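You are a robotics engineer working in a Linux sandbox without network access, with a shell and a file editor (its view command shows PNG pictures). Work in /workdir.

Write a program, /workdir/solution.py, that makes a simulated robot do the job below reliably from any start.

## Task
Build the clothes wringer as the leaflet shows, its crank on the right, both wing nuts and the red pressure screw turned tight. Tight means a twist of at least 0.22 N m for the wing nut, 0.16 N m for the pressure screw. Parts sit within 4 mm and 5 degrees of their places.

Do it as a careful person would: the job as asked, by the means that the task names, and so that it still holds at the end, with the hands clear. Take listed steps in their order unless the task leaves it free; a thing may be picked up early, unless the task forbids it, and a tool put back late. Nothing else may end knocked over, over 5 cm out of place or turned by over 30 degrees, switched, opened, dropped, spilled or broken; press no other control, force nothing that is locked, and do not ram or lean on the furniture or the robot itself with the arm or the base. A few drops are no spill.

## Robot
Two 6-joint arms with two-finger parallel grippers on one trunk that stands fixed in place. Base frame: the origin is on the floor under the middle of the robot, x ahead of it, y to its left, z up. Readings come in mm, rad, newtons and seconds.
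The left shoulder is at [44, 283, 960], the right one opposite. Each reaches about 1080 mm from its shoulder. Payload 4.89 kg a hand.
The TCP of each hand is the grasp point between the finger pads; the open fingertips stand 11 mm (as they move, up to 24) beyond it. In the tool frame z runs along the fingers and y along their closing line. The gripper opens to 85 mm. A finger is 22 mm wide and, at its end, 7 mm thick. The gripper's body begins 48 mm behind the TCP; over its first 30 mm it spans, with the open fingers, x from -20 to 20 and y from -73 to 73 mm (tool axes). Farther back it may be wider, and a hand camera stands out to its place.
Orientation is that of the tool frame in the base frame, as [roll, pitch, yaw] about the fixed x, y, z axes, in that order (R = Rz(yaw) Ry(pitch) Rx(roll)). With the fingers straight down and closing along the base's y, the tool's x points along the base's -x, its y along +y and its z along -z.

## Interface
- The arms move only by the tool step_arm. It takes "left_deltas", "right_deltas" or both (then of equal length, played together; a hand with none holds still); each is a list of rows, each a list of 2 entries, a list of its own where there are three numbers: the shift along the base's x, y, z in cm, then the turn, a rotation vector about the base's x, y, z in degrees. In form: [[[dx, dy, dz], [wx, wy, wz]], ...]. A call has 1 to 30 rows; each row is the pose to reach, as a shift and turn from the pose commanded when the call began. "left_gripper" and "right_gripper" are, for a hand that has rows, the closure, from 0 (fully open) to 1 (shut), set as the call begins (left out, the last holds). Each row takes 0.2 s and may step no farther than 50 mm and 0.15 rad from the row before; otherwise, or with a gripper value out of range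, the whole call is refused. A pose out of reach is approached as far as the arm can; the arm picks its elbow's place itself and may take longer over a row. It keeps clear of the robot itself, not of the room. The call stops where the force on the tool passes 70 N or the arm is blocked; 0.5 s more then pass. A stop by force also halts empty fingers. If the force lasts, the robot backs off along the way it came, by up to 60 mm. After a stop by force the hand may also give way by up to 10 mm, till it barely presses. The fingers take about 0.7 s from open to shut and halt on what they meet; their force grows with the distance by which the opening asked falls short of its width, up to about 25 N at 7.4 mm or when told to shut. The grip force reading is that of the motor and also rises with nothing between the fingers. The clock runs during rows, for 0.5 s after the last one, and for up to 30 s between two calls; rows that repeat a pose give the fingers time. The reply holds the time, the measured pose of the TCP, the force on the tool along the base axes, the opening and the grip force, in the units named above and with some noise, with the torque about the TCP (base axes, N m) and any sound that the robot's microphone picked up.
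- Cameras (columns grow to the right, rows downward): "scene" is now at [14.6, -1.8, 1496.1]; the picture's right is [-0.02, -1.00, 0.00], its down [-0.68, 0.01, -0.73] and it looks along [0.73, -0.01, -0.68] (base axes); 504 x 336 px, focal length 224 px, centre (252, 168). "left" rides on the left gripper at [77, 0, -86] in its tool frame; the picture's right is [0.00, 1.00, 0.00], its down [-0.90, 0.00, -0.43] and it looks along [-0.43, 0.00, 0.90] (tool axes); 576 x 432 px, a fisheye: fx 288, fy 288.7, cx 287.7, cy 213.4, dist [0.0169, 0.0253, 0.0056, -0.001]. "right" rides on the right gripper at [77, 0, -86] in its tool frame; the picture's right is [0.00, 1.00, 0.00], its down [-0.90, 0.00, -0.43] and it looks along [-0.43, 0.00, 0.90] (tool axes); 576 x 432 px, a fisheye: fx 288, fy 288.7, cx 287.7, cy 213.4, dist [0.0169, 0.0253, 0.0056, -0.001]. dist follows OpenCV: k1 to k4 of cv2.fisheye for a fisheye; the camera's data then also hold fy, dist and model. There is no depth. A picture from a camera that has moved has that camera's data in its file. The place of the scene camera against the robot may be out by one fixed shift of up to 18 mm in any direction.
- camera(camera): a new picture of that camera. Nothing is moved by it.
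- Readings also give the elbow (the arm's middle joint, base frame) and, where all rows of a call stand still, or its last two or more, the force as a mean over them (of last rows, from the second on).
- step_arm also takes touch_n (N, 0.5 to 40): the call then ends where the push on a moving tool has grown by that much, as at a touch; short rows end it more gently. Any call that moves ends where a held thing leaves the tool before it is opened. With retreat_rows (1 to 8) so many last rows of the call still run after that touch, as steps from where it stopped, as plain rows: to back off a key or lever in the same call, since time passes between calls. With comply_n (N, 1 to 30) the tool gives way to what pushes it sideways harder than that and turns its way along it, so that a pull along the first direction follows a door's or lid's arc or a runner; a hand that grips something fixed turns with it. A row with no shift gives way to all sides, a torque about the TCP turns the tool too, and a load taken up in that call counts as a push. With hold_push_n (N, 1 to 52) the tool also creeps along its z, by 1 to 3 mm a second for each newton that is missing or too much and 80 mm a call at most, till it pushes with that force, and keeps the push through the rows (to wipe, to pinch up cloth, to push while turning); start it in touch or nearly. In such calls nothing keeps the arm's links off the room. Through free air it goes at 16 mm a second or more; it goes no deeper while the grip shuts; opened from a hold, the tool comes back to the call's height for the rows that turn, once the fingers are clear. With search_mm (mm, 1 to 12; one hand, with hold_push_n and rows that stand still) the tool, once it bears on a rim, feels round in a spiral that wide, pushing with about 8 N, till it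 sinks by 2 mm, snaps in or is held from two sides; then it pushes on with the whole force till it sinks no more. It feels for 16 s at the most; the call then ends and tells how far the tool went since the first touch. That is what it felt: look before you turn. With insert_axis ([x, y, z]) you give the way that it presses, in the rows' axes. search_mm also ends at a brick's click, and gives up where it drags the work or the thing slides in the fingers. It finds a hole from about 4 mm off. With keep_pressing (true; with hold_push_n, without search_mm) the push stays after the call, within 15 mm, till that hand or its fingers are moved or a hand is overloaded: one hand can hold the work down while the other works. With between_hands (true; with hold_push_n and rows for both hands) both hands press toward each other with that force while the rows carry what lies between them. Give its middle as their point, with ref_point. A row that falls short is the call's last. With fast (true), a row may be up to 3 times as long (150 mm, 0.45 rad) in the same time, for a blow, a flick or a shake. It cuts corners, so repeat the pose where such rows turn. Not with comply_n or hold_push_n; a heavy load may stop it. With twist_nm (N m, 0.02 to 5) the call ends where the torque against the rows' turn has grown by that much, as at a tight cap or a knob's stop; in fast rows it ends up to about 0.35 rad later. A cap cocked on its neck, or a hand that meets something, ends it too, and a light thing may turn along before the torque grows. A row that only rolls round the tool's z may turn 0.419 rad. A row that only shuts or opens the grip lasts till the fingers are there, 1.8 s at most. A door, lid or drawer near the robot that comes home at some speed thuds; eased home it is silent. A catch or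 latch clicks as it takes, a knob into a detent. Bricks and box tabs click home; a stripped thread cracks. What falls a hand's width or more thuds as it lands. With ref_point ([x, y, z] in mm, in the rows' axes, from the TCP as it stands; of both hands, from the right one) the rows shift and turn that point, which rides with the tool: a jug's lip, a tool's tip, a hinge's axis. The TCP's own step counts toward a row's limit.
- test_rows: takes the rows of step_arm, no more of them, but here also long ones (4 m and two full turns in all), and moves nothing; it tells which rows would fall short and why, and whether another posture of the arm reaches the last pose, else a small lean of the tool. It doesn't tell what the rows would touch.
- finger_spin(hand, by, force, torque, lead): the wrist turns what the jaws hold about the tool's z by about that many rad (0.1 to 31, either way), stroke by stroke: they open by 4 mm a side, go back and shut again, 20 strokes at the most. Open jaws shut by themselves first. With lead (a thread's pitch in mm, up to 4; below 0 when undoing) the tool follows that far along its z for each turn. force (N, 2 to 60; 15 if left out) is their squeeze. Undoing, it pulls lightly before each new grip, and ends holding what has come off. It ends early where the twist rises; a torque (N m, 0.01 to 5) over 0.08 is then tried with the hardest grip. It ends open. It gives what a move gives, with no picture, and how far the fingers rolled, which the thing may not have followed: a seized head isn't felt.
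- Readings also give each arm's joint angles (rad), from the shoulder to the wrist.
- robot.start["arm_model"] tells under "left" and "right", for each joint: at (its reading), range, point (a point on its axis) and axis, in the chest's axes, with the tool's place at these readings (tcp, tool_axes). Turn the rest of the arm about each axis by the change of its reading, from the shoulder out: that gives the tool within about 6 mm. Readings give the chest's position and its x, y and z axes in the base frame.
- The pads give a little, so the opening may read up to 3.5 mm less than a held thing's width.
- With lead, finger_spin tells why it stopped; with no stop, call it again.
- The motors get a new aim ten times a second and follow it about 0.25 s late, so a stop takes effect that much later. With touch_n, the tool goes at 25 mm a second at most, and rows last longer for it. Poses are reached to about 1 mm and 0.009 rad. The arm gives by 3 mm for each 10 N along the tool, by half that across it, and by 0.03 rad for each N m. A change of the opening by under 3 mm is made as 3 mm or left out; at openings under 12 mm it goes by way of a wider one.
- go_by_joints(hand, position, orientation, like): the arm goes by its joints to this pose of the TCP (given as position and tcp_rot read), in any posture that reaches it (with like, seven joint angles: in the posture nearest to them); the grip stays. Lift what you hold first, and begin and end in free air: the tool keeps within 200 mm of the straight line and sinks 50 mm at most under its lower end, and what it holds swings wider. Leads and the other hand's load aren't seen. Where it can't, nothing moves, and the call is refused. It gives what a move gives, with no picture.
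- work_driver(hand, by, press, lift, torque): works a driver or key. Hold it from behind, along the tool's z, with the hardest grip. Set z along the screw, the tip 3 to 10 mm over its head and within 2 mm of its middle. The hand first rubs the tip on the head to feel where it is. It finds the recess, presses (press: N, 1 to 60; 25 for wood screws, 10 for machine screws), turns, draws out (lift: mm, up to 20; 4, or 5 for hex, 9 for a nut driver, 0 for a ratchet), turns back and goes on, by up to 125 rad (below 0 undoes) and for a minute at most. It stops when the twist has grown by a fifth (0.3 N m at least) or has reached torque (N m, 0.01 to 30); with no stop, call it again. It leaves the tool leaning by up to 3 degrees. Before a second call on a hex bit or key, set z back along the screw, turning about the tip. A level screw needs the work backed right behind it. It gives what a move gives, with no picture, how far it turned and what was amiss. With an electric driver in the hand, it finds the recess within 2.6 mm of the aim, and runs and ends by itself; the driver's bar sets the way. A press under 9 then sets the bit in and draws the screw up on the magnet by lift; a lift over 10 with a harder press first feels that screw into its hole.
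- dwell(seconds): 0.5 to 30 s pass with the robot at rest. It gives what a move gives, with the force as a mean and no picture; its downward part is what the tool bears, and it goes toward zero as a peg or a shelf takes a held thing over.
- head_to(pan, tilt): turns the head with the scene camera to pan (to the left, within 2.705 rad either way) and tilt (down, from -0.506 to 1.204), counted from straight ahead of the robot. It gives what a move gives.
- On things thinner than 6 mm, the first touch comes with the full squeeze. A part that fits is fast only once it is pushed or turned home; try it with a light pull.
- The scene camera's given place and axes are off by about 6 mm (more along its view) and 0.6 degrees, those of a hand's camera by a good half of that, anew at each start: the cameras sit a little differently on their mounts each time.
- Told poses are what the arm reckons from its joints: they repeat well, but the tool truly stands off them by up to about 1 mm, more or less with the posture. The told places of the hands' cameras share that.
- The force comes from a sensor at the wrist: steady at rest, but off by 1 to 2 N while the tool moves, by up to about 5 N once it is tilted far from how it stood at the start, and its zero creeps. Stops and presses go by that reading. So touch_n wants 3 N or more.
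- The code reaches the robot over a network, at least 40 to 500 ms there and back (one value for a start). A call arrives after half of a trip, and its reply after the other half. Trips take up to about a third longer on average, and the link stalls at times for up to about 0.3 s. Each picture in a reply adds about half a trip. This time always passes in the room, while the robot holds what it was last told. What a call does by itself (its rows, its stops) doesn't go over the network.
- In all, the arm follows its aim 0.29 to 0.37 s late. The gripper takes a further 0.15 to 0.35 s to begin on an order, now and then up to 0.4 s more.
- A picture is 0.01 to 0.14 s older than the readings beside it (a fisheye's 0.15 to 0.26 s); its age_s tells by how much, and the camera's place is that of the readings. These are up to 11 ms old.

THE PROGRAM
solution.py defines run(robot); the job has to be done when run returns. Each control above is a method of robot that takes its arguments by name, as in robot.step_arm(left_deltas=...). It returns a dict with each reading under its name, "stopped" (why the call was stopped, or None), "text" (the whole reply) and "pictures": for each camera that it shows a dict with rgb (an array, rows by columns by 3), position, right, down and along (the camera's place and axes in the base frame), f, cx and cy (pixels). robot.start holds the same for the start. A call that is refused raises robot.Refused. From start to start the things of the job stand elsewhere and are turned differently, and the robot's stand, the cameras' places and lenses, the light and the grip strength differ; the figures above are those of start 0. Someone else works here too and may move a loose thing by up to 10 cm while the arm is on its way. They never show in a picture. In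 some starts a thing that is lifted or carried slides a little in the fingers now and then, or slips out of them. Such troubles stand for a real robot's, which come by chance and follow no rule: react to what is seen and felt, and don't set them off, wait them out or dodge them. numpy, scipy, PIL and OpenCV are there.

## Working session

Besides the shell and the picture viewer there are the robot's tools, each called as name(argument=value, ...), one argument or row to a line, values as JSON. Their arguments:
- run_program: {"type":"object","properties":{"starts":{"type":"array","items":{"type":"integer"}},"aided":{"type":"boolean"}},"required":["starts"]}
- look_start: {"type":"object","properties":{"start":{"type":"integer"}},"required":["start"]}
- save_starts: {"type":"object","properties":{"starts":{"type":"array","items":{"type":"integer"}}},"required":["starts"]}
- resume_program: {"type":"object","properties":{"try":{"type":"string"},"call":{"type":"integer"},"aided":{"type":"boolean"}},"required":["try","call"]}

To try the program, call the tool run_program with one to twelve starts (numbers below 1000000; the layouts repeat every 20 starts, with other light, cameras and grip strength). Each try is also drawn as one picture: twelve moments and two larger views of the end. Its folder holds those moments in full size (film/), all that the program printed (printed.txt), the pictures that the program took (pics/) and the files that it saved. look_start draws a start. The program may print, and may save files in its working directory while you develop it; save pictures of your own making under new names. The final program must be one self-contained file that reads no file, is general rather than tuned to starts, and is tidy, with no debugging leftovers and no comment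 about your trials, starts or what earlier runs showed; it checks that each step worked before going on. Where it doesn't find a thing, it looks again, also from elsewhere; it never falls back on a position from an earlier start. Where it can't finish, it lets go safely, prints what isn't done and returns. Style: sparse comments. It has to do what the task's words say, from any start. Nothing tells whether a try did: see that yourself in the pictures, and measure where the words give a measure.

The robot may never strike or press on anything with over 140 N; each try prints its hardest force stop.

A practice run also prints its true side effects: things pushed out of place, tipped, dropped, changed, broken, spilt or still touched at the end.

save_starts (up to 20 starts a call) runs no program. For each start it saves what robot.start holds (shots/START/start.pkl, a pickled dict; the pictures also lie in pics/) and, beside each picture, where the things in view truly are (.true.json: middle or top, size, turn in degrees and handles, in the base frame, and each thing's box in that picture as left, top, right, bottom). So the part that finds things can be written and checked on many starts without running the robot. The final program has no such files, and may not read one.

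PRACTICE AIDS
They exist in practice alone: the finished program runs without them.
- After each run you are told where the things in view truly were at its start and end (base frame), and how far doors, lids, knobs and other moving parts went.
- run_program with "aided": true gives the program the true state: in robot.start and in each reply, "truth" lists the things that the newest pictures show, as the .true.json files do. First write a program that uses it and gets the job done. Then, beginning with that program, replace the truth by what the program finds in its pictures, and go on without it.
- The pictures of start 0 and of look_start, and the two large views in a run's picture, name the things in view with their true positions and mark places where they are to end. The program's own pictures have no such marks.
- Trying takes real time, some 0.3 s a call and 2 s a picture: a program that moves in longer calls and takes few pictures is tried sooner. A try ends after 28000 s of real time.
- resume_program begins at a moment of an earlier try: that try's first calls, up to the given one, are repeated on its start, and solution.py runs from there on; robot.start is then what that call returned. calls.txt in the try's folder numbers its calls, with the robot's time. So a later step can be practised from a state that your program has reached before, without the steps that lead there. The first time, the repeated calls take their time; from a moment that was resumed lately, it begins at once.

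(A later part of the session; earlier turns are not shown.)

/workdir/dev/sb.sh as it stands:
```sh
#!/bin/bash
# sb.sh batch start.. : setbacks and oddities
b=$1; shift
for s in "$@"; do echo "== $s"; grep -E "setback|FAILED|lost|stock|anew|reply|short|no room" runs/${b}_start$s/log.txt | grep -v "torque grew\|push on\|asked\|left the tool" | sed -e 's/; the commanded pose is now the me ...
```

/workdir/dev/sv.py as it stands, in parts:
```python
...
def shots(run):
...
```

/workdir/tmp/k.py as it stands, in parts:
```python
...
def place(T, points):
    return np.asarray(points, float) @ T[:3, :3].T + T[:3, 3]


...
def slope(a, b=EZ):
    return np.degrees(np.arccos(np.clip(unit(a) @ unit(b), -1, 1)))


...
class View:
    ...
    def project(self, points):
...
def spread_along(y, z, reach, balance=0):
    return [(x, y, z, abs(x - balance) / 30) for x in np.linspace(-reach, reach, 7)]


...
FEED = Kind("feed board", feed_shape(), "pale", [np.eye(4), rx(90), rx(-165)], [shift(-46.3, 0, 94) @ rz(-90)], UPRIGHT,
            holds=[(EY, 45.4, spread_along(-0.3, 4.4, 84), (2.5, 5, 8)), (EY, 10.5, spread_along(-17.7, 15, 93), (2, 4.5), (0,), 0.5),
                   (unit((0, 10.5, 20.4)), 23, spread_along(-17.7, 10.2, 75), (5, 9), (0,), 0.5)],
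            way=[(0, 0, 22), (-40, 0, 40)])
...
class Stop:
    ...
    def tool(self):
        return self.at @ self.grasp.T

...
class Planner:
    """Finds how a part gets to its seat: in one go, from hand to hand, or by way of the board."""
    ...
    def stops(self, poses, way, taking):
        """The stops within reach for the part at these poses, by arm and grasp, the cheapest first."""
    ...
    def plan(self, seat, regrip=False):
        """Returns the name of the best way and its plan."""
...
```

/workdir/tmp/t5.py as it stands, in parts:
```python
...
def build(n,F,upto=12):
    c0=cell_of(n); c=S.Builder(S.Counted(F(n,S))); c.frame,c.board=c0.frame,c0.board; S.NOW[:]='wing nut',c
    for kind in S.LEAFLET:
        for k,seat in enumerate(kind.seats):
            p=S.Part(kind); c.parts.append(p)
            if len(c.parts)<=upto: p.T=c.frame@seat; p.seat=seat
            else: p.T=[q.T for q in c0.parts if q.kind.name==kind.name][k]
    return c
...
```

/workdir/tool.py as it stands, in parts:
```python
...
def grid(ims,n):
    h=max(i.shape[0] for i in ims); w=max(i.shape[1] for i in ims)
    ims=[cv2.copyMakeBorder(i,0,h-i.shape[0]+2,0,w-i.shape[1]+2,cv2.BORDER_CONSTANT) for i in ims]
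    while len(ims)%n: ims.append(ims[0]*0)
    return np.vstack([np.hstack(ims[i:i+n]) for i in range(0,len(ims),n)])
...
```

```bash
cd /workdir; for s in 44 47 50 59 43 49; do grep " crank [0-9]" runs/024_start$s/log.txt | awk '{printf "%s ", $5" "$7}' | cut -c1-200; echo; done; W=135 N=14 dev/sb.sh 024 44 45 46 47 50 57 42 43 49 53 56
```

```text
(-4 810)/0/11 (-4 810)/0/11 (-4 810)/0/13 (-4 810)/0/13 (-4 810)/0/13 (-4 810)/0/13 (-2 809)/0/10 (-3 809)/0/10 (-4 809)/0/11 (-4 809)/0/11 

(-5 810)/0/12 (-5 810)/0/12 (-5 810)/0/13 (-4 810)/0/13 (-4 810)/0/13 (-4 810)/0/13 (-3 809)/0/10 (-4 809)/0/10 (-4 809)/0/10 (-4 809)/0/10 

(-5 810)/0/11 (-5 810)/0/11 (-4 809)/0/9 (-4 809)/0/9 (-4 809)/0/9 (-5 809)/0/9 (-6 809)/0/11 (-6 810)/0/12 (-5 810)/0/12 (-5 810)/0/12 

(-5 810)/0/11 (-4 809)/0/11 (-4 809)/0/9 (-4 809)/0/10 (-4 809)/0/10 (-4 809)/0/10 (-5 810)/0/12 (-6 810)/0/12 (-5 810)/0/12 (-5 810)/0/12 

(-5 810)/0/11 (-4 809)/0/10 (-4 809)/0/10 (-5 809)/0/11 (-5 809)/0/11 (-5 809)/0/11 (-5 809)/0/11 (-5 809)/0/11 (-4 809)/0/11 (-4 809)/0/11 

(-5 810)/0/12 (-4 809)/0/11 (-4 809)/0/9 (-4 809)/0/8 (-4 809)/0/9 (-4 809)/0/9 (-5 809)/0/11 (-5 810)/0/12 (-5 810)/0/12 (-5 810)/0/12 

== 44
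283 606s stock brass bearing (1.1) ((-89.0 -195.0 -0.8)) T(-90 -195 13)/2.0 283:(-1 110 133)/91.0
417 905s setback the fingers missed the part T(-236 48 -2)/168.0 417:(-237 -21 -2)/-23.0
434 971s setback the fingers missed the part T(-243 43 -3)/178.0 434:(-237 -21 -2)/-23.0
450 1028s setback the fingers missed the part T(-236 44 -2)/-178.0 450:(-237 -21 -2)/-23.0
552 1301s frame anew 0.56 (1.1 -0.3 0.2 0 -0.1 0.1)
600 1402s frame anew 0.56 (-0.3 0 -0.2 0.0 -0.1 -0.1)
664 1563s frame anew 0.56 (0.4 -0.1 0.3 0 0 0.1)
712 1666s frame anew 0.57 (-0.3 0.0 -0.7 0.0 -0.1 0.0)
799 1877s frame anew 0.56 (0.2 -0.2 0.4 0 0.0 0)
847 1980s frame anew 0.57 (-0.3 0.1 -0.5 0.0 0 0.0)
902 2118s frame anew 0.55 (0.3 0.0 0.7 0 0.0 0)
950 2220s frame anew 0.57 (-0.1 0.1 -0.3 0.0 0 0.1)
994 2334s frame anew 0.59 (-0.3 -0.1 -0.2 0.0 0.0 -0.1)
1057 2449s frame anew 0.56 (0.2 0.0 0.0 0.0 0 0)
== 45
212 438s setback the part slipped out of the fingers T(-5 -29 60)/-91.0 212:(-91 246 18)/-6.0
213 439s lost plain roller (-85.6 274.2 76.1)
227 470s stock crank roller (1.3) ((-90.4 247.1 17.4)) T(-5 -29 60)/-91.0 227:(-91 246 18)/-6.0
232 506s setback there is no way to take the plain roller T(-5 -29 60)/-91.0 232:(-91 246 18)/-6.0
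237 521s setback there is no way to take the plain roller T(-5 -29 60)/-91.0 237:(-91 246 18)/-6.0
242 537s setback there is no way to take the plain roller T(-5 -29 60)/-91.0 242:(-91 246 18)/-6.0
247 552s setback there is no way to take the plain roller T(-5 -29 60)/-91.0 247:(-91 246 18)/-6.0
252 568s setback there is no way to take the plain roller T(-5 -29 60)/-91.0 252:(-91 246 18)/-6.0
257 583s setback there is no way to take the plain roller T(-5 -29 60)/-91.0 257:(-91 246 18)/-6.0
262 598s setback there is no way to take the plain roller T(-5 -29 60)/-91.0 262:(-91 246 18)/-6.0
267 614s setback there is no way to take the plain roller T(-5 -29 60)/-91.0 267:(-91 246 18)/-6.0
267 614s FAILED there is no way to take the plain roller
== 46
548 1253s frame anew 0.58 (-0.2 0.3 -0.3 0 0 0.3)
611 1362s frame anew 0.59 (0.1 0.2 -0.2 0.1 -0.1 0)
641 1434s frame anew 0.54 (0.4 0.0 0.7 0 0 -0.1)
659 1491s setback the fingers missed the part T(-241 25 -2)/139.0 659:(-15 110 211)/41.0
837 1967s frame anew 0.58 (0.3 -0.4 0.1 0 -0.1 -0.1)
899 2076s frame anew 0.59 (-0.1 -0.2 -0.2 0 0.0 0)
930 2147s frame anew 0.57 (-0.1 0.2 -0.4 0.0 0.0 0.0)
991 2249s frame anew 0.57 (0.0 -0.1 0 0 0.0 0)
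1020 2312s frame anew 0.57 (-0.1 0 0.2 0 0 0)
1229 2788s frame anew 0.58 (-0.5 0.4 -0.1 0 0.0 0.1)
1258 2850s frame anew 0.58 (0.6 -0.1 0.6 0.0 -0.1 -0.1)
== 47
165 322s setback the part does not go in T(-223 -151 10)/-128.0 165:(1 108 194)/86.0
245 454s setback the part does not go in T(-223 -151 10)/-128.0 245:(3 110 194)/87.0
332 644s frame anew 0.63 (1.0 1.7 -0.2 0.1 0.0 -0.9)
406 805s setback the part slipped out of the fingers T(-5 -29 60)/-92.0 406:(-86 274 21)/-1.0
407 806s lost plain roller (-91.3 270.7 74.6)
421 839s stock crank roller (1.3) ((-86.1 273.4 21.2)) T(-5 -29 60)/-92.0 421:(-86 274 21)/-1.0
887 1838s frame anew 0.60 (0.6 -1.0 -0.8 -0.1 -0.2 0)
950 1952s frame anew 0.58 (0.1 0.3 -0.3 0.0 0 0.0)
1000 2050s frame anew 0.58 (0.1 -0.1 -0.2 0.0 0 0)
1030 2124s frame anew 0.58 (-0.3 -0.1 0.7 0 0.0 0)
1234 2614s frame anew 0.60 (-0.2 -0.4 -0.1 0.0 0 -0.1)
1280 2709s frame anew 0.59 (0 0.1 0.0 -0.1 0.0 -0.1)
1329 2826s frame anew 0.59 (0.1 -0.1 0.2 0.0 0 0.1)
1391 2931s frame anew 0.57 (0.1 0 0.3 0.0 0 -0.1)
== 50
50 126s setback the part met something over its seat T(-46 -29 101)/88.0
59 148s no room
68 174s setback the part met something over its seat T(-38 26 93)/-80.0
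356 754s no room
654 1413s frame anew 0.58 (0.8 -0.1 -0.4 0.0 -0.3 0)
717 1517s frame anew 0.58 (-0.1 0.3 0.2 0.0 0.0 0.0)
747 1584s frame anew 0.58 (0.1 0.1 -0.1 0 0 0)
766 1639s setback the fingers missed the part T(-14 109 210)/46.0 766:(-242 -82 -4)/-127.0
782 1680s setback the part slipped out of the fingers T(-14 109 210)/46.0 782:(-247 -78 -4)/-126.0
783 1680s lost wing nut (-243.9 -81.8 51.1)
797 1713s stock wing nut (1.1) ((-240.2 -84.3 0.2)) T(-14 109 210)/46.0 797:(-247 -78 -4)/-126.0
929 1975s frame anew 0.59 (-0.1 -0.5 0.1 0.0 0.0 -0.1)
975 2061s frame anew 0.58 (0.0 0 0.2 0.1 -0.1 0.0)
1249 2505s frame anew 0.57 (0.2 -0.2 0.3 -0.1 0.0 0)
== 57
21 40s   short (right hand out of reach, approached as far as the arm can: row 10 (row 10: the arm would meet the robot's body; short b
539 1232s frame anew 0.64 (0.4 0.2 0 -0.1 -0.2 0.1)
603 1340s frame anew 0.59 (0.5 -0.3 0.3 0.1 -0.1 -0.1)
635 1412s frame anew 0.63 (-0.4 0.3 -0.1 -0.1 0.0 0.1)
665 1479s frame anew 0.62 (0.2 -0.5 -0.1 -0.1 0 0)
828 1894s frame anew 0.64 (0.2 0.4 0.3 0.1 0.0 0.0)
890 1994s frame anew 0.63 (0.1 -0.1 0.2 0.0 0 0)
921 2060s frame anew 0.63 (0 0.0 0.0 0 0 0.0)
950 2121s frame anew 0.62 (0.2 -0.2 -0.1 0.0 0 0.0)
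1107 2513s frame anew 0.60 (-0.1 0.2 0.2 0.0 0 -0.1)
1171 2624s frame anew 0.63 (0.1 0.1 0 0.0 0.0 0.1)
1204 2701s frame anew 0.61 (-0.3 -0.1 -0.2 0.1 0.0 -0.1)
1235 2775s frame anew 0.63 (0.3 0 0.2 0 0 0.1)
1309 2919s   short (left hand out of reach, approached as far as the arm can: row 8 (row 8: the arm would meet the robot's body; short 
== 42
10 18s   short (left hand out of reach, approached as far as the arm can: row 11 (row 11: the arm would meet the robot's body; short by
52 138s setback the part met something over its seat T(-47 -46 105)/88.0
61 168s no room
71 191s setback the part met something over its seat T(-43 46 102)/-83.0
108 266s setback the part met something over its seat T(-48 -20 96)/88.0
117 296s no room
126 320s setback the part met something over its seat T(-38 17 93)/-83.0
620 1382s frame anew 0.58 (0.5 -0.1 -0.4 0 0 0)
683 1494s frame anew 0.55 (-0.2 -0.3 0.3 0 0 -0.1)
715 1566s frame anew 0.54 (0.4 0.3 -0.8 0.1 -0.2 0)
778 1674s frame anew 0.54 (-0.1 -0.2 0.5 -0.1 0.1 0)
808 1743s frame anew 0.56 (0.0 0 0 0 0.1 0)
1002 2237s frame anew 0.58 (0.4 0.0 0.4 0.0 -0.2 0.0)
1064 2339s frame anew 0.57 (0.1 0 -0.3 0 0 0)
== 43
194 428s setback the part slipped out of the fingers T(-5 -31 60)/-90.0 194:(-80 258 19)/-11.0
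195 429s lost plain roller (-75.3 208.7 217.7)
209 461s stock crank roller (1.3) ((-80.7 258.0 19.2)) T(-5 -31 60)/-90.0 209:(-80 258 19)/-11.0
329 713s setback the part slipped out of the fingers T(-92 -274 12)/0.0
330 714s lost leaf spring (-89.6 -275.0 64.8)
344 746s stock leaf spring (1.4) ((-90.2 -274.1 -1.1)) T(-92 -274 12)/0.0
391 860s setback the part slipped out of the fingers T(-20 189 17)/2.0
392 861s lost top bar (-19.5 190.7 71.2)
406 893s stock top bar (1.5 1.4) ((-20.4 190.0 6.1) (-130.1 -370.1 5.5)) T(-20 189 17)/2.0
600 1366s frame anew 0.60 (0.6 0.0 -0.5 0 -0.1 0.1)
663 1473s frame anew 0.60 (-0.3 -0.1 0.2 -0.1 0.1 0)
695 1544s frame anew 0.60 (-0.3 0.1 0 0.0 0 -0.1)
725 1613s frame anew 0.59 (0.1 -0.2 0.3 0.0 0.0 0.0)
956 2131s frame anew 0.58 (0.3 -0.7 0.1 -0.1 -0.1 -0.1)
== 49
509 1259s frame anew 0.56 (0.3 0.4 -0.5 0.0 -0.1 0.0)
572 1386s frame anew 0.56 (0.1 0 0 0.0 -0.1 0)
602 1465s frame anew 0.54 (0.5 -0.1 0.3 0.1 -0.1 -0.1)
787 1998s frame anew 0.56 (0 -0.3 0.6 -0.1 0.0 0)
849 2118s frame anew 0.55 (-0.1 -0.1 -0.1 0 0.0 0)
880 2192s frame anew 0.55 (0.0 -0.1 0.0 0.0 0.0 0.0)
909 2264s frame anew 0.56 (0.2 0.1 0.1 0.0 0 0)
1066 2702s frame anew 0.52 (0.2 0.3 -0.3 0 0 0)
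1097 2783s frame anew 0.56 (-0.2 -0.3 0.2 0.0 0.1 0.0)
1119 2841s setback the part slipped out of the fingers T(-127 -270 13)/-26.0 1119:(-61 0 14)/-90.0
1120 2842s lost feed board (-128.4 -237.8 134.1)
1134 2878s stock top bar (1.4) ((-125.5 -269.5 1.5)) T(-127 -270 13)/-26.0 1132:(-61 0 14)/-90.0
1175 2976s frame anew 0.53 (0.3 -0.2 -0.3 0.0 0 0)
== 53
600 1350s frame anew 0.55 (0.2 -0.1 0.2 0.0 0 0.0)
663 1466s frame anew 0.55 (0.4 -0.1 -0.8 0.0 -0.3 0.0)
694 1537s frame anew 0.54 (-0.1 0 0.5 0.0 0.1 0)
756 1649s frame anew 0.54 (-0.2 0.1 0 0 0 -0.1)
786 1720s frame anew 0.55 (0.2 0 0.2 0 0.0 0.1)
1035 2310s frame anew 0.53 (0.0 0 0.2 0.0 0 -0.1)
1096 2412s frame anew 0.53 (0.1 0.2 -0.1 0.1 0.0 0)
1125 2475s frame anew 0.53 (0.1 -0.1 0 0 0 0.0)
1371 3022s frame anew 0.55 (-0.2 -0.5 -0.5 -0.1 0.1 -0.1)
1393 3073s setback there is no free way for the arm T(-161 90 112)/-61.0 1393:(-61 -0 15)/-90.0
1397 3087s setback there is no free way for the arm T(-160 90 112)/-60.0 1397:(-61 -0 15)/-90.0
== 56
564 1238s frame anew 0.56 (1.0 0.3 -0.2 0 -0.1 0)
627 1345s frame anew 0.56 (0 -0.1 0.2 0 0 0.0)
659 1418s frame anew 0.56 (0.1 0 0.0 0 0 -0.1)
721 1525s frame anew 0.57 (-0.1 0.1 -0.4 0 0 0.0)
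753 1596s frame anew 0.58 (-0.3 -0.7 0.2 -0.1 0.1 -0.1)
815 1703s frame anew 0.58 (0 0 -0.1 0 0.0 0)
845 1771s frame anew 0.57 (0.2 0.5 -0.6 0.2 -0.1 0.0)
864 1830s setback the fingers missed the part T(-244 27 -4)/-154.0
880 1874s setback the fingers missed the part T(-244 27 -4)/-153.0
1073 2361s frame anew 0.56 (0.4 -0.5 0.4 0 -0.2 -0.1)
1135 2465s frame anew 0.56 (-0.1 0.0 0.2 0.0 0.0 0)
1196 2563s frame anew 0.56 (0 0.1 0.1 0 0 -0.1)
1225 2625s frame anew 0.56 (0.1 0.2 -0.3 0 0 0.1)
1434 3106s frame anew 0.53 (-0.1 -0.2 0.6 -0.1 0.0 -0.1)
```

```bash
cd /workdir && for s in 44 57; do sed -n '/step 12/,$p' runs/024_start$s/log.txt | grep -v "reply" | tail -42 | sed 's/-0\.0/0/g' | cut -c1-170; echo; done
```

```text
1888 4455s === step 12 feed board
1892 4462s close feed board 1.30 (9.4 5.6) (-25.7 -399.2 -2.2) 12.52
1892 4462s plan feed board hand (3.5 right 12.5)
1894 4467s pregrasp 0.58 271.32 (0.6 0.5 0.6 0.2 0.4 0.2) #115
1900 4477s grip 12.00 10.50 (2.0 1.1 0.9)
1902 4479s measure 0.49 156.36 (-0.6 1.4 -2.4 -1.5 -0.8 -0.2) (0.2 0.2 0.8) #116
1903 4480s plan feed board board (10.7 right 12.6)
1912 4506s close feed board 1.14 (3.2 0.8) (-25.1 -270.9 -0.2) 1.10
1912 4506s plan feed board hand (3.6 right 1.1)
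1914 4510s pregrasp 0.63 213.36 (0.5 0.1 -0.5 -1.1 0.8 0.0) #117
1920 4520s grip 12.00 10.50 (1.8 1.4 1.8)
1922 4522s measure 0.54 185.24 (-0.5 0.1 1.4 -1.7 0.7 0.4) (0.2 0.2 0.7) #118
1923 4524s plan feed board hand (1.6 right 2.3)
1927 4533s measure 0.62 332.49 (0.4 0.7 -3.2 0.6 -0.9 -0.5) (0.2 0.2 0.4) #119
1933 4543s grip 24.00 23 (3.1 -2.2 1.6)
1937 4546s measure 0.61 347.37 (-2.0 -0.2 -0.1 -0.2 -0.4 -0.2) (0.6 0.3 0.3) #120
1939 4552s plan feed board seat (0.1 left 62.8)
1943 4559s measure 0.51 278.00 (-0.3 -1.4 -1.6 2.3 0.3 0.6) (0.5 0.3 0.3) 0.60 293.51 (-0.3 -0.1 -0.3 0 0 0.1) #121
1943 4559s frame 0.59 1068.48 (1.7 0.8 -0.4 0.0 -0.1 0.1)
1949 4569s measure 0.49 660.94 (-1.0 0.3 -0.3 -0.7 -0.5 0.0) (0.4 0.3 0.2) 0.58 289.36 (-0.4 -0.2 0.4 0 0 -0.1) #122
1953 4575s   leg True (0.0 -0.3 18.1) (-0.8 -0.3 0.6)
1954 4577s   leg True (0.5 -0.2 18.1) (-0.4 -0.4 -0.1)
1955 4579s   leg True (0.2 -1.0 2.2) (0.2 -0.4 0.9)
1955 4579s descend 1.01
1960 4584s confirm 0.58 533.22 (3.4 5.5) (0.9 1.3 3.2 0.1 -5.5 0) #123
1960 4584s crank 1960 (-4 -30 809)/0/11 plain (0 0 873)/0/34

1337 3019s close feed board 0.62 (18.9 1.4) (126.1 29.8 21.7) 111.55
1339 3028s close feed board 0.85 (286.5 119.5) (-157.5 45.0 5.5) 7.13
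1341 3041s close feed board 0.57 (24.5 3.2) (126.8 35.4 20.3) 110.58
1354 3077s stock top bar (0.4) ((-210.7 222.4 -7.6)) T1354:(-50 1 115)/-90.0 1352:(-61 -0 15)/-90.0
1359 3100s close feed board 0.87 (43.2 177.9) (-206.3 194.1 24.7) 172.87
1361 3111s close feed board 0.74 (46.9 179.9) (-207.0 193.6 29.3) 176.56
1363 3122s close feed board 0.66 (632.1 179.2) (95.1 -330.3 17.3) 154.15
1363 3122s plan feed board aside None
1363 3122s setback there is no way to take the feed board T1363:(-50 1 115)/-90.0 1363:(-61 -0 15)/-90.0
1368 3148s close feed board 0.29 (16.4 138.8) (97.1 -327.5 33.4) 67.60
1382 3186s stock top bar (0.5) ((97.4 27.6 13.7)) T1382:(-50 1 115)/-90.0 1380:(-61 -0 15)/-90.0
1387 3209s close feed board 0.52 (43.8 179.0) (116.0 61.5 34.3) 141.73
1389 3218s close feed board 0.48 (32.2 175.9) (88.3 1.2 -2.5) 12.64
1391 3227s close feed board 1.37 (179.9 81.5) (-80.5 42.5 35.6) 78.37
1391 3227s plan feed board aside None
1391 3227s setback there is no way to take the feed board T1391:(-50 1 115)/-90.0 1391:(-61 -0 15)/-90.0
1396 3253s close feed board 0.78 (39.8 172.3) (-62.8 10.7 51.6) 82.72
1398 3264s close feed board 1.04 (286.2 38.1) (-6.8 319.0 28.1) 115.61
1400 3275s close feed board 1.12 (334.6 96.9) (61.6 -257.7 -4.8) 17.85
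1400 3275s plan feed board seat (6.7 right 49.7)
1403 3294s pregrasp 0.05 139.48 (0.4 0.0 0.2 -0.5 -0.1 0.6) #93
1403 3294s setback the part is no longer where it was T1403:(-50 1 115)/-90.0 1403:(-61 -0 15)/-90.0
1408 3305s close feed board 0.28 (69.9 147.2) (70.9 -242.8 66.8) 128.82
1422 3342s stock top bar (0.6) ((106.4 -1.0 42.2)) T1422:(-50 1 115)/-90.0 1420:(-61 -0 15)/-90.0
1426 3369s close feed board 1.16 (327.2 83.4) (-196.3 116.9 3.0) 25.53
1426 3369s plan feed board seat (1.7 left 42.8)
1429 3384s pregrasp 0.07 194.16 (0.7 0 -0.2 -0.8 1.2 -1.1) #94
1429 3384s setback the part is no longer where it was T1429:(-50 1 115)/-90.0 1429:(-61 -0 15)/-90.0
1434 3395s close feed board 0.33 (40.0 175.8) (-216.1 105.1 39.7) 155.45
1447 3428s stock top bar (0.6) ((-205.0 236.3 20.0)) T1447:(-50 1 115)/-90.0 1445:(-61 -0 15)/-90.0
1452 3448s close feed board 0.51 (28.0 179.3) (-202.1 217.5 -0.5) 7.76
1454 3461s close feed board 0.49 (13.7 2.8) (-205.5 222.8 21.8) 172.19
1456 3472s close feed board 0.45 (19.2 179.3) (-202.7 236.2 1.0) 7.04
1477 3530s stock top bar (0.6) ((99.0 -2.5 26.5)) T1477:(-50 1 115)/-90.0 1477:(-61 -0 15)/-90.0
1481 3542s close feed board 0.66 (39.7 39.2) (91.1 -20.1 61.2) 56.54
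1483 3553s close feed board 0.83 (37.7 48.3) (86.9 -12.2 60.9) 66.58
1485 3562s close feed board 0.51 (43.4 48.5) (108.3 10.6 66.8) 67.16
1489 3584s   short (left hand out of reach, approached as far as the arm can: row 13 (row 13: the arm would meet the robot's body; short by 10.0 mm and 0.035 rad)) (670.2
1491 3587s close feed board 1.03 (15.6 5.6) (-50.3 -0.4 110.5) 5.51
1493 3597s close feed board 0.88 (1.6 7.1) (-45.9 -0.3 94.1) 7.03
1495 3607s close feed board 0.75 (1.2 7.8) (-46.3 -0.3 94.7) 7.67
1495 3607s crank 1495 (-6 -29 810)/0/12 plain (1 0 873)/0/11
```

```bash
cd /workdir && sed -n '/step 12/,$p' runs/024_start57/log.txt | grep -v "reply" | head -32 | sed 's/-0\.0/0/g' | cut -c1-170; cat dev/sv.py; python3 dev/sv.py 024_start44 122 123
```

```text
1240 2792s === step 12 feed board
1245 2803s close feed board 1.40 (1.0 1.6) (-90.3 -349.0 6.6) 0.43
1245 2803s plan feed board hand (3.3 right 0.4)
1247 2810s pregrasp 0.72 240.03 (0.3 -0.4 2.0 -2.0 0 0) #86
1253 2820s grip 46.00 45.40 (-0.6 -2.0 -1.5)
1255 2822s measure 0.62 149.46 (-0.3 0.5 2.1 -0.3 0.0 0.1) (0.2 0.2 0.5) #87
1256 2823s plan feed board hand (1.7 right 0.9)
1260 2836s measure 0.48 350.46 (-0.2 1.0 -0.8 0.9 0.2 -0.4) (0.2 0.2 0.4) #88
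1266 2846s grip 24.20 23 (2.1 -1.4 5.3)
1270 2849s measure 0.66 341.65 (-0.3 -1.4 -1.7 3.0 -0.7 0.0) (0.6 0.9 0.3) #89
1272 2856s plan feed board seat (0.1 left 61.6)
1276 2863s measure 0.64 264.31 (-1.2 0.4 -1.0 -2.0 -0.1 -0.1) (0.4 0.7 0.3) 0.61 230.29 (-0.2 0 -0.7 0 0 -0.2) #90
1276 2863s frame 0.63 1008.07 (1.2 0.4 -0.5 0 0.0 -0.2)
1282 2872s measure 0.60 706.22 (-0.6 0.3 -0.6 -0.6 -0.5 0.0) (0.4 0.5 0.2) 0.58 240.20 (-0.8 0.0 -0.2 0 0 -0.1) #91
1286 2879s   leg True (0.0 -0.2 19.3) (-0.4 0.1 2.3)
1287 2880s   leg True (0.0 0.0 17.7) (-0.4 0.4 0.2)
1288 2882s   leg True (0.1 -0.2 15.8) (-1.2 -0.4 -0.5)
1289 2883s   leg True (-0.8 -1.0 7.9) (-0.8 -0.5 0.2)
1290 2885s   leg True (-0.4 -1.6 3.0) (-0.8 -0.9 1.7)
1291 2887s   leg False (-0.5 -1.6 2.9) (-1.3 0.2 6.5)
1292 2889s   leg False (-0.6 -1.6 2.6) (-1.7 0.6 11.2)
1293 2891s   leg False (-0.6 -1.6 2.5) (2.3 -0.8 13.9)
1294 2892s   leg False (-0.9 -1.7 2.7) (-0.5 0.2 17.5)
1295 2894s   leg True (-0.9 -1.7 2.7) (-0.6 -0.8 1.5)
1296 2896s   leg False (-1.0 -1.7 2.7) (-0.2 -0.2 6.6)
1297 2898s   leg False (-1.0 -1.7 2.6) (-0.2 0.1 12.0)
1298 2900s   leg False (-1.1 -1.7 2.6) (-0.3 0.4 15.4)
1299 2902s   leg True (-1.1 -1.7 2.6) (-1.5 -0.4 2.3)
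1300 2904s   leg True (-1.1 -1.7 2.6) (-0.7 -0.3 1.8)
1300 2904s descend 1.94
1305 2908s confirm 0.43 513.00 (5.2 2.3) (3.6 1.4 -3.8 1.1 -2.0 -0.3) #92
1309 2919s   short (left hand out of reach, approached as far as the arm can: row 8 (row 8: the arm would meet the robot's body; short by 13.0 mm and 0.087 rad)) (708.5 -
# sv.py run shot[:c] ...  overlay of logged fits (":c" crops round the part)
import sys; sys.path[:0]=['/workdir/dev']
from ds import *; import dv,tool
KN={k.name:k for k in LEAFLET+[STAND]}
def shots(run):
    S=pickle.load(open(f'/workdir/runs/{run}/shots.pkl','rb'))
    for s in S:
        vs=[]
        for d in s['views']:
            v=View.__new__(View); vars(v).update(d); v.rgb=cv2.imdecode(d['rgb'],1); v.colours=None; v.tensor=structure_tensor(v.rgb)
            v.blockers=[(hand_shape(round(v.width) if k==0 else 85),T) for k,(_,T) in enumerate(d['blockers'])]; vs.append(v)
        s['views']=vs; s['bodies']=[(KN[n].shape,T) for n,T in s['bodies']]
    return S
def full(v,items,sc=1.0):
    im=tool.gam(cv2.resize(v.rgb[...,::-1],None,fx=sc,fy=sc,interpolation=cv2.INTER_CUBIC))
    for sh,T in items:
        for p in v.edges_of(sh,T,[o for o in items if o[1] is not T])[2]: cv2.circle(im,tuple(np.round(((p+.5)*sc-.5)*16).astype(int)),10,(255,0,255),-1,cv2.LINE_AA,4)
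    return im
if __name__=='__main__':
    S=shots(sys.argv[1]); ims=[]
    for a in sys.argv[2:]:
        k,*o=a.split(':'); s=S[int(k)]
        for v in s['views']: ims.append(dv.overlay(v,s['bodies'],300,pad=30,dots='n' not in o[0]) if o else full(v,s['bodies'],0.9))
    cv2.imwrite('/workdir/tmp/a.png',tool.grid(ims,3 if max(i.shape[1] for i in ims)>400 else 5))
```

View /workdir/tmp/a.png

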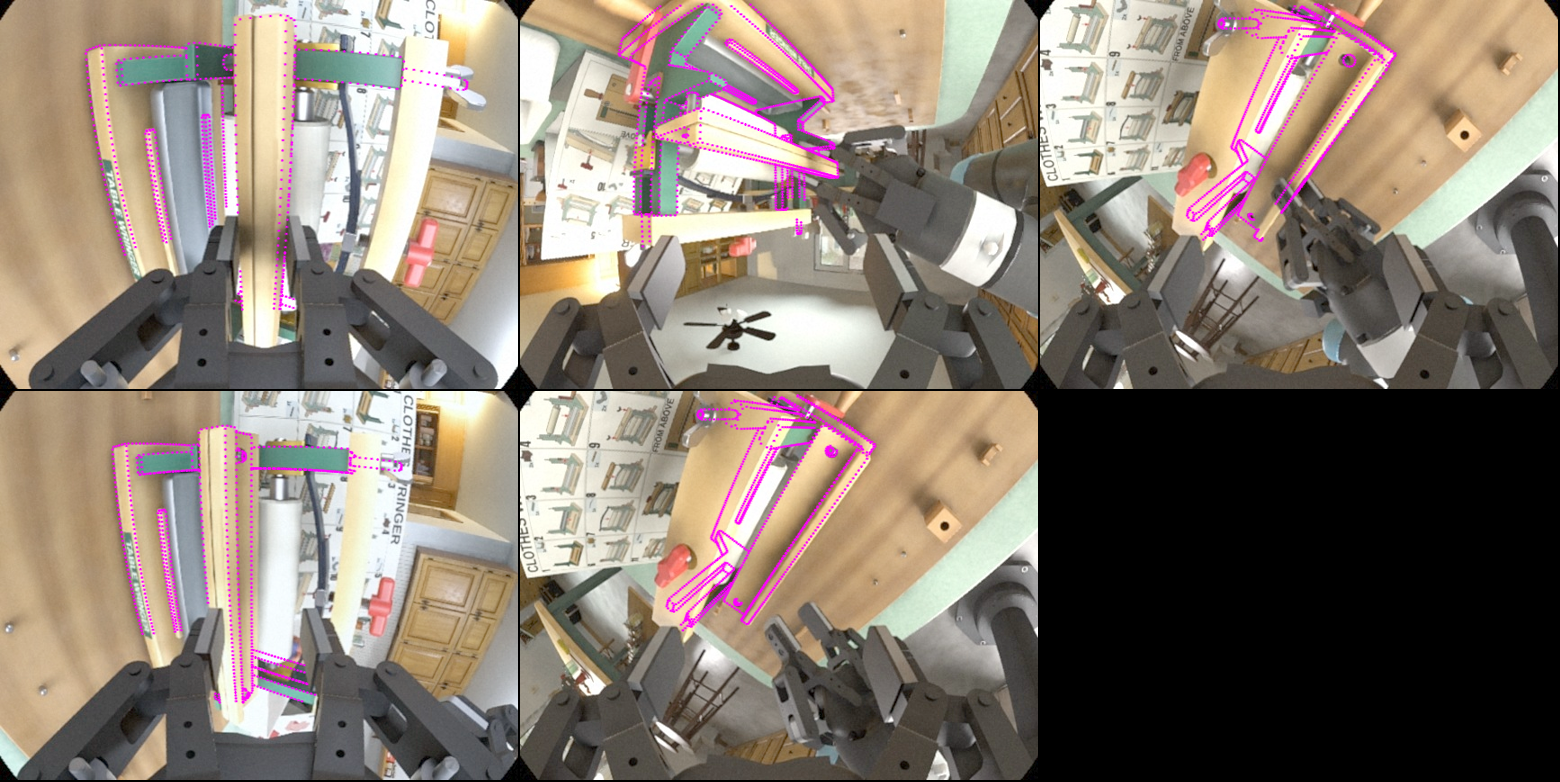

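```bash
cd /workdir && ls runs/024_start44/film | tail -4; python3 - <<'EOF'
import sys; sys.path[:0]=['/workdir/dev']
from sv import *
ims=[]
for run,ks in (('024_start44',(123,)),('024_start57',(91,92))):
    S=shots(run)
    for k in ks:
        for v in S[k]['views'][:2] if k!=91 else S[k]['views'][::2]:
            p=v.project(place(S[k]['bodies'][0][1],FEED.shape.corners)); c=(p.min(0)+p.max(0))/2; x,y=np.clip(c-(130,160),0,(576-260,432-320)).astype(int)
            ims.append(tool.gam(cv2.resize(v.rgb[y:y+320,x:x+260,::-1],None,fx=1.6,fy=1.6,interpolation=cv2.INTER_CUBIC)))
cv2.imwrite('/workdir/tmp/a.png',tool.grid(ims,3))
EOF
```

```text
08_2930s.png
09_3603s.png
10_4211s.png
11_4594s.png
```

View /workdir/tmp/a.png

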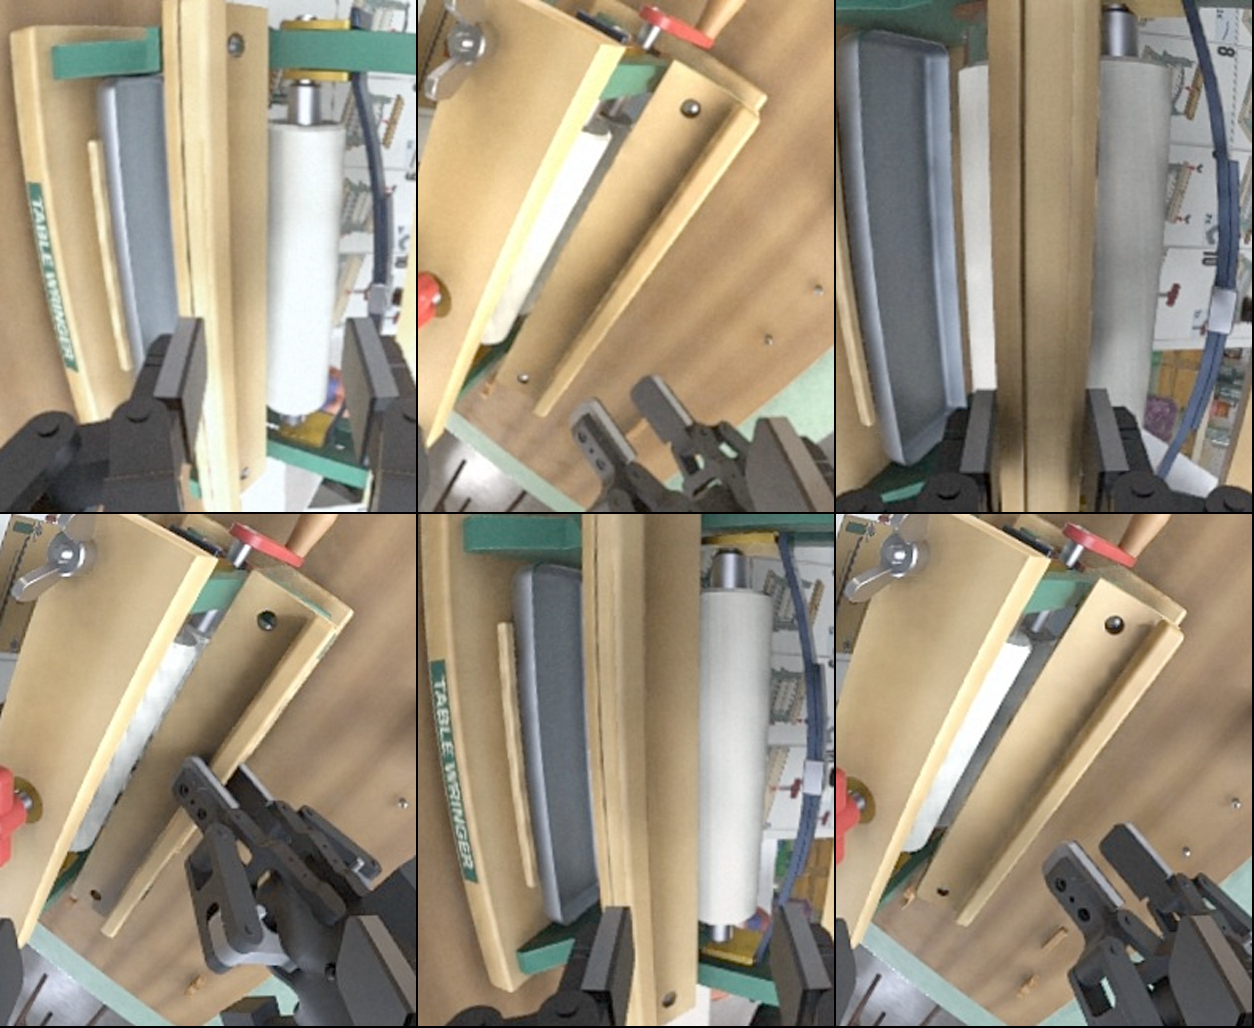

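```bash
cd /workdir && for r in runs/02[34]_start*; do if grep -q "step 12" $r/log.txt; then echo -n "${r#runs/} "; sed -n '/step 12/,$p' $r/log.txt | awk '$3=="grip"{g=$5} $3=="plan"&&$6=="seat"{p=$8" "$9} $3=="leg"{l=l" "substr($4,1,1)$7} $3=="descend"{printf "[w%s %s%s] ",g,p,l; l=""} $3=="confirm"{printf "c%s %s %s ",$4,$6,$7}' | tr -d ')' | cut -c1-330; echo; fi; done
```

```text
023_start41 [w23 left 59.9 T17.3 F3.1 F3.0 F2.9 F2.3 F2.0] c0.61 (0.4 0.8 

023_start42 [w23 left 61.5 F0.4] c0.59 (2.0 0.5 

023_start48 [w23 left 60.8 T19.3 T19.2 T18.8] [w23 left 60.8 T18.2 T17.9 T17.8] [w23 left 60.8 T19.1 T19.1 T19.1] [w23 left 60.8 T21.2 T21.0 T21.0] [w23 left 60.8 T19.9 T19.8 T19.7] [w23 left 60.8 T19.5 T19.4 T19.4] [w23 left 63.6 T18.6 T17.4 T15.3 T1.7] c0.58 (0.7 0.7 

023_start51 [w23 left 60.4 T17.7 T3.3 F3.2 F3.2 T3.1 F3.1 F3.0 T3.0 F3.0 F2.9 T2.9 F2.9 F2.8 T2.8 F2.7 F2.9] [w23 left 60.4 T2.4 F2.4 F2.3 F2.3 F2.2] c0.67 (3.0 2.7 

023_start59 
024_start42 [w23 left 59.3 T2.5 F2.5 T2.4 F2.4 T2.4 F2.3 T2.7 T2.6] c0.59 (0.9 0.3 

024_start43 [w23 left 62.3 T1.7] c0.62 (1.8 0.3 

024_start44 [w23 left 62.8 T18.1 T18.1 T2.2] c0.58 (3.4 5.5 

024_start46 [w23 left 60.4 F0.9] c0.56 (2.6 3.0 

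024_start47 [w23 left 60.6 F1.2] c0.61 (1.1 0.6 

024_start49 [w23 left 60.7 F2.4 T2.0] c0.56 (0.9 0.2 

024_start50 [w23 left 55.0 T2.4 F2.4 F2.3 F2.3 F2.2 F2.1] c0.62 (2.9 0.4 

024_start53 [w23 left 61.5 T1.3] c0.50 (1.0 1.3 

024_start56 [w23 right 57.1 T2.2] c0.59 (3.0 0.4 

024_start57 [w23 left 61.6 T19.3 T17.7 T15.8 T7.9 T3.0 F2.9 F2.6 F2.5 F2.7 T2.7 F2.7 F2.6 F2.6 T2.6 T2.6] c0.43 (5.2 2.3 

024_start59 [w23 left 61.9 T15.9 F1.3] c0.58 (0.7 0.8 
```

```bash
cd /workdir/tmp && export OMP_NUM_THREADS=1 OPENBLAS_NUM_THREADS=1 && cat p1.py | head -40; cat > x1.py <<'EOF'
from t5 import *
K=S.FEED
K.holds=K.holds[:2]+[(S.EZ,20.4,S.spread_along(-17.7,10.2,75),(5,9),(0,),0.0)]
for n in range(20):
    c=build(n,fake.Fake,12); p=c.parts[12]; P=S.Planner(c,p); seat=K.seats[0]
    P.ends=P.stops([(c.frame@seat,0)],K.way@c.frame[:3,:3].T,False)
    good=sorted([(s.cost+s.grasp.cost,s.arm.name,s.grasp.width,round(S.slope(s.tool[:3,2],-S.EZ)),np.round(s.grasp.T[0,3])) for v in P.ends.values() for s in v if np.isfinite(s.cost)])
    t=time.time(); how,pl=P.plan(seat)
    print(n,len(P.ends),len(good),[('%.1f'%g[0],)+g[1:] for g in good[:2]],how,pl and '%.1f'%pl.cost,'%.0fs'%(time.time()-t))
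EOF
python3 x1.py | sed 's/np.float64//g'
```

```text
import sys,time; sys.path[:0]=['/workdir/dev','/workdir/tmp']
from ds import *; import fake,k as K
KN={k.name:k for k in LEAFLET}
def cell_of(n):
    c=Cell(fake.Fake(n,K)); F=pickle.load(open(f'/workdir/tmp/cal{n}.pkl','rb'))[0]; c.frame=F; c.board=F@shift(z=-1.2)
    for nm,T in pickle.load(open(f'/workdir/tmp/found{n}.pkl','rb')):
        p=Part(KN[nm]); p.T=shift(z=np.clip(sunken(p.kind,T,c.board),0,4))@T; c.parts.append(p)
    return c
def desc(s): return '%s%.0f'%(s.arm.name[0],slope(s.tool[:3,2],-EZ))
if __name__=='__main__':
  only=[a for a in sys.argv[1:] if not a.isdigit()]
  for n in [int(a) for a in sys.argv[1:] if a.isdigit()]:
    c=cell_of(n); line=[]
    for kind in LEAFLET:
        ps=sorted([p for p in c.parts if p.kind is kind],key=lambda p:-p.middle[1])
        for p,seat in zip(ps,kind.seats):
            if not only or kind.name[:2] in only:
                t=time.time(); how,pl=Planner(c,p).plan(seat); t=time.time()-t
                line.append(kind.name[:2]+(':%s%.1f %s>%s'%(how[0].upper(),pl.cost,desc(pl.first),desc(pl.then) if how!='hand' else desc(pl.then[0])+desc(pl.then[1])) if pl else ':NONE')+(' %ds'%t if t>4 else ''))
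            p.T=c.frame@seat
    print(n,' | '.join(line),flush=True)
0 915 0 [] board 10.0 22s
1 598 0 [] board 10.0 8s
2 925 0 [] board 10.1 32s
3 900 0 [] board 10.2 31s
4 536 0 [] board 10.1 10s
5 392 0 [] board 9.8 7s
6 887 0 [] board 10.0 27s
7 614 0 [] board 9.9 15s
8 529 0 [] board 10.0 8s
9 954 0 [] board 10.0 32s
10 587 0 [] board 9.9 12s
11 588 0 [] board 10.1 10s
12 871 0 [] board 9.9 28s
13 766 0 [] board 9.9 20s
14 883 0 [] board 10.1 31s
15 956 0 [] board 10.2 28s
16 912 0 [] board 10.0 26s
17 871 0 [] board 10.0 26s
18 880 0 [] board 10.0 24s
19 588 0 [] board 10.1 7s
```

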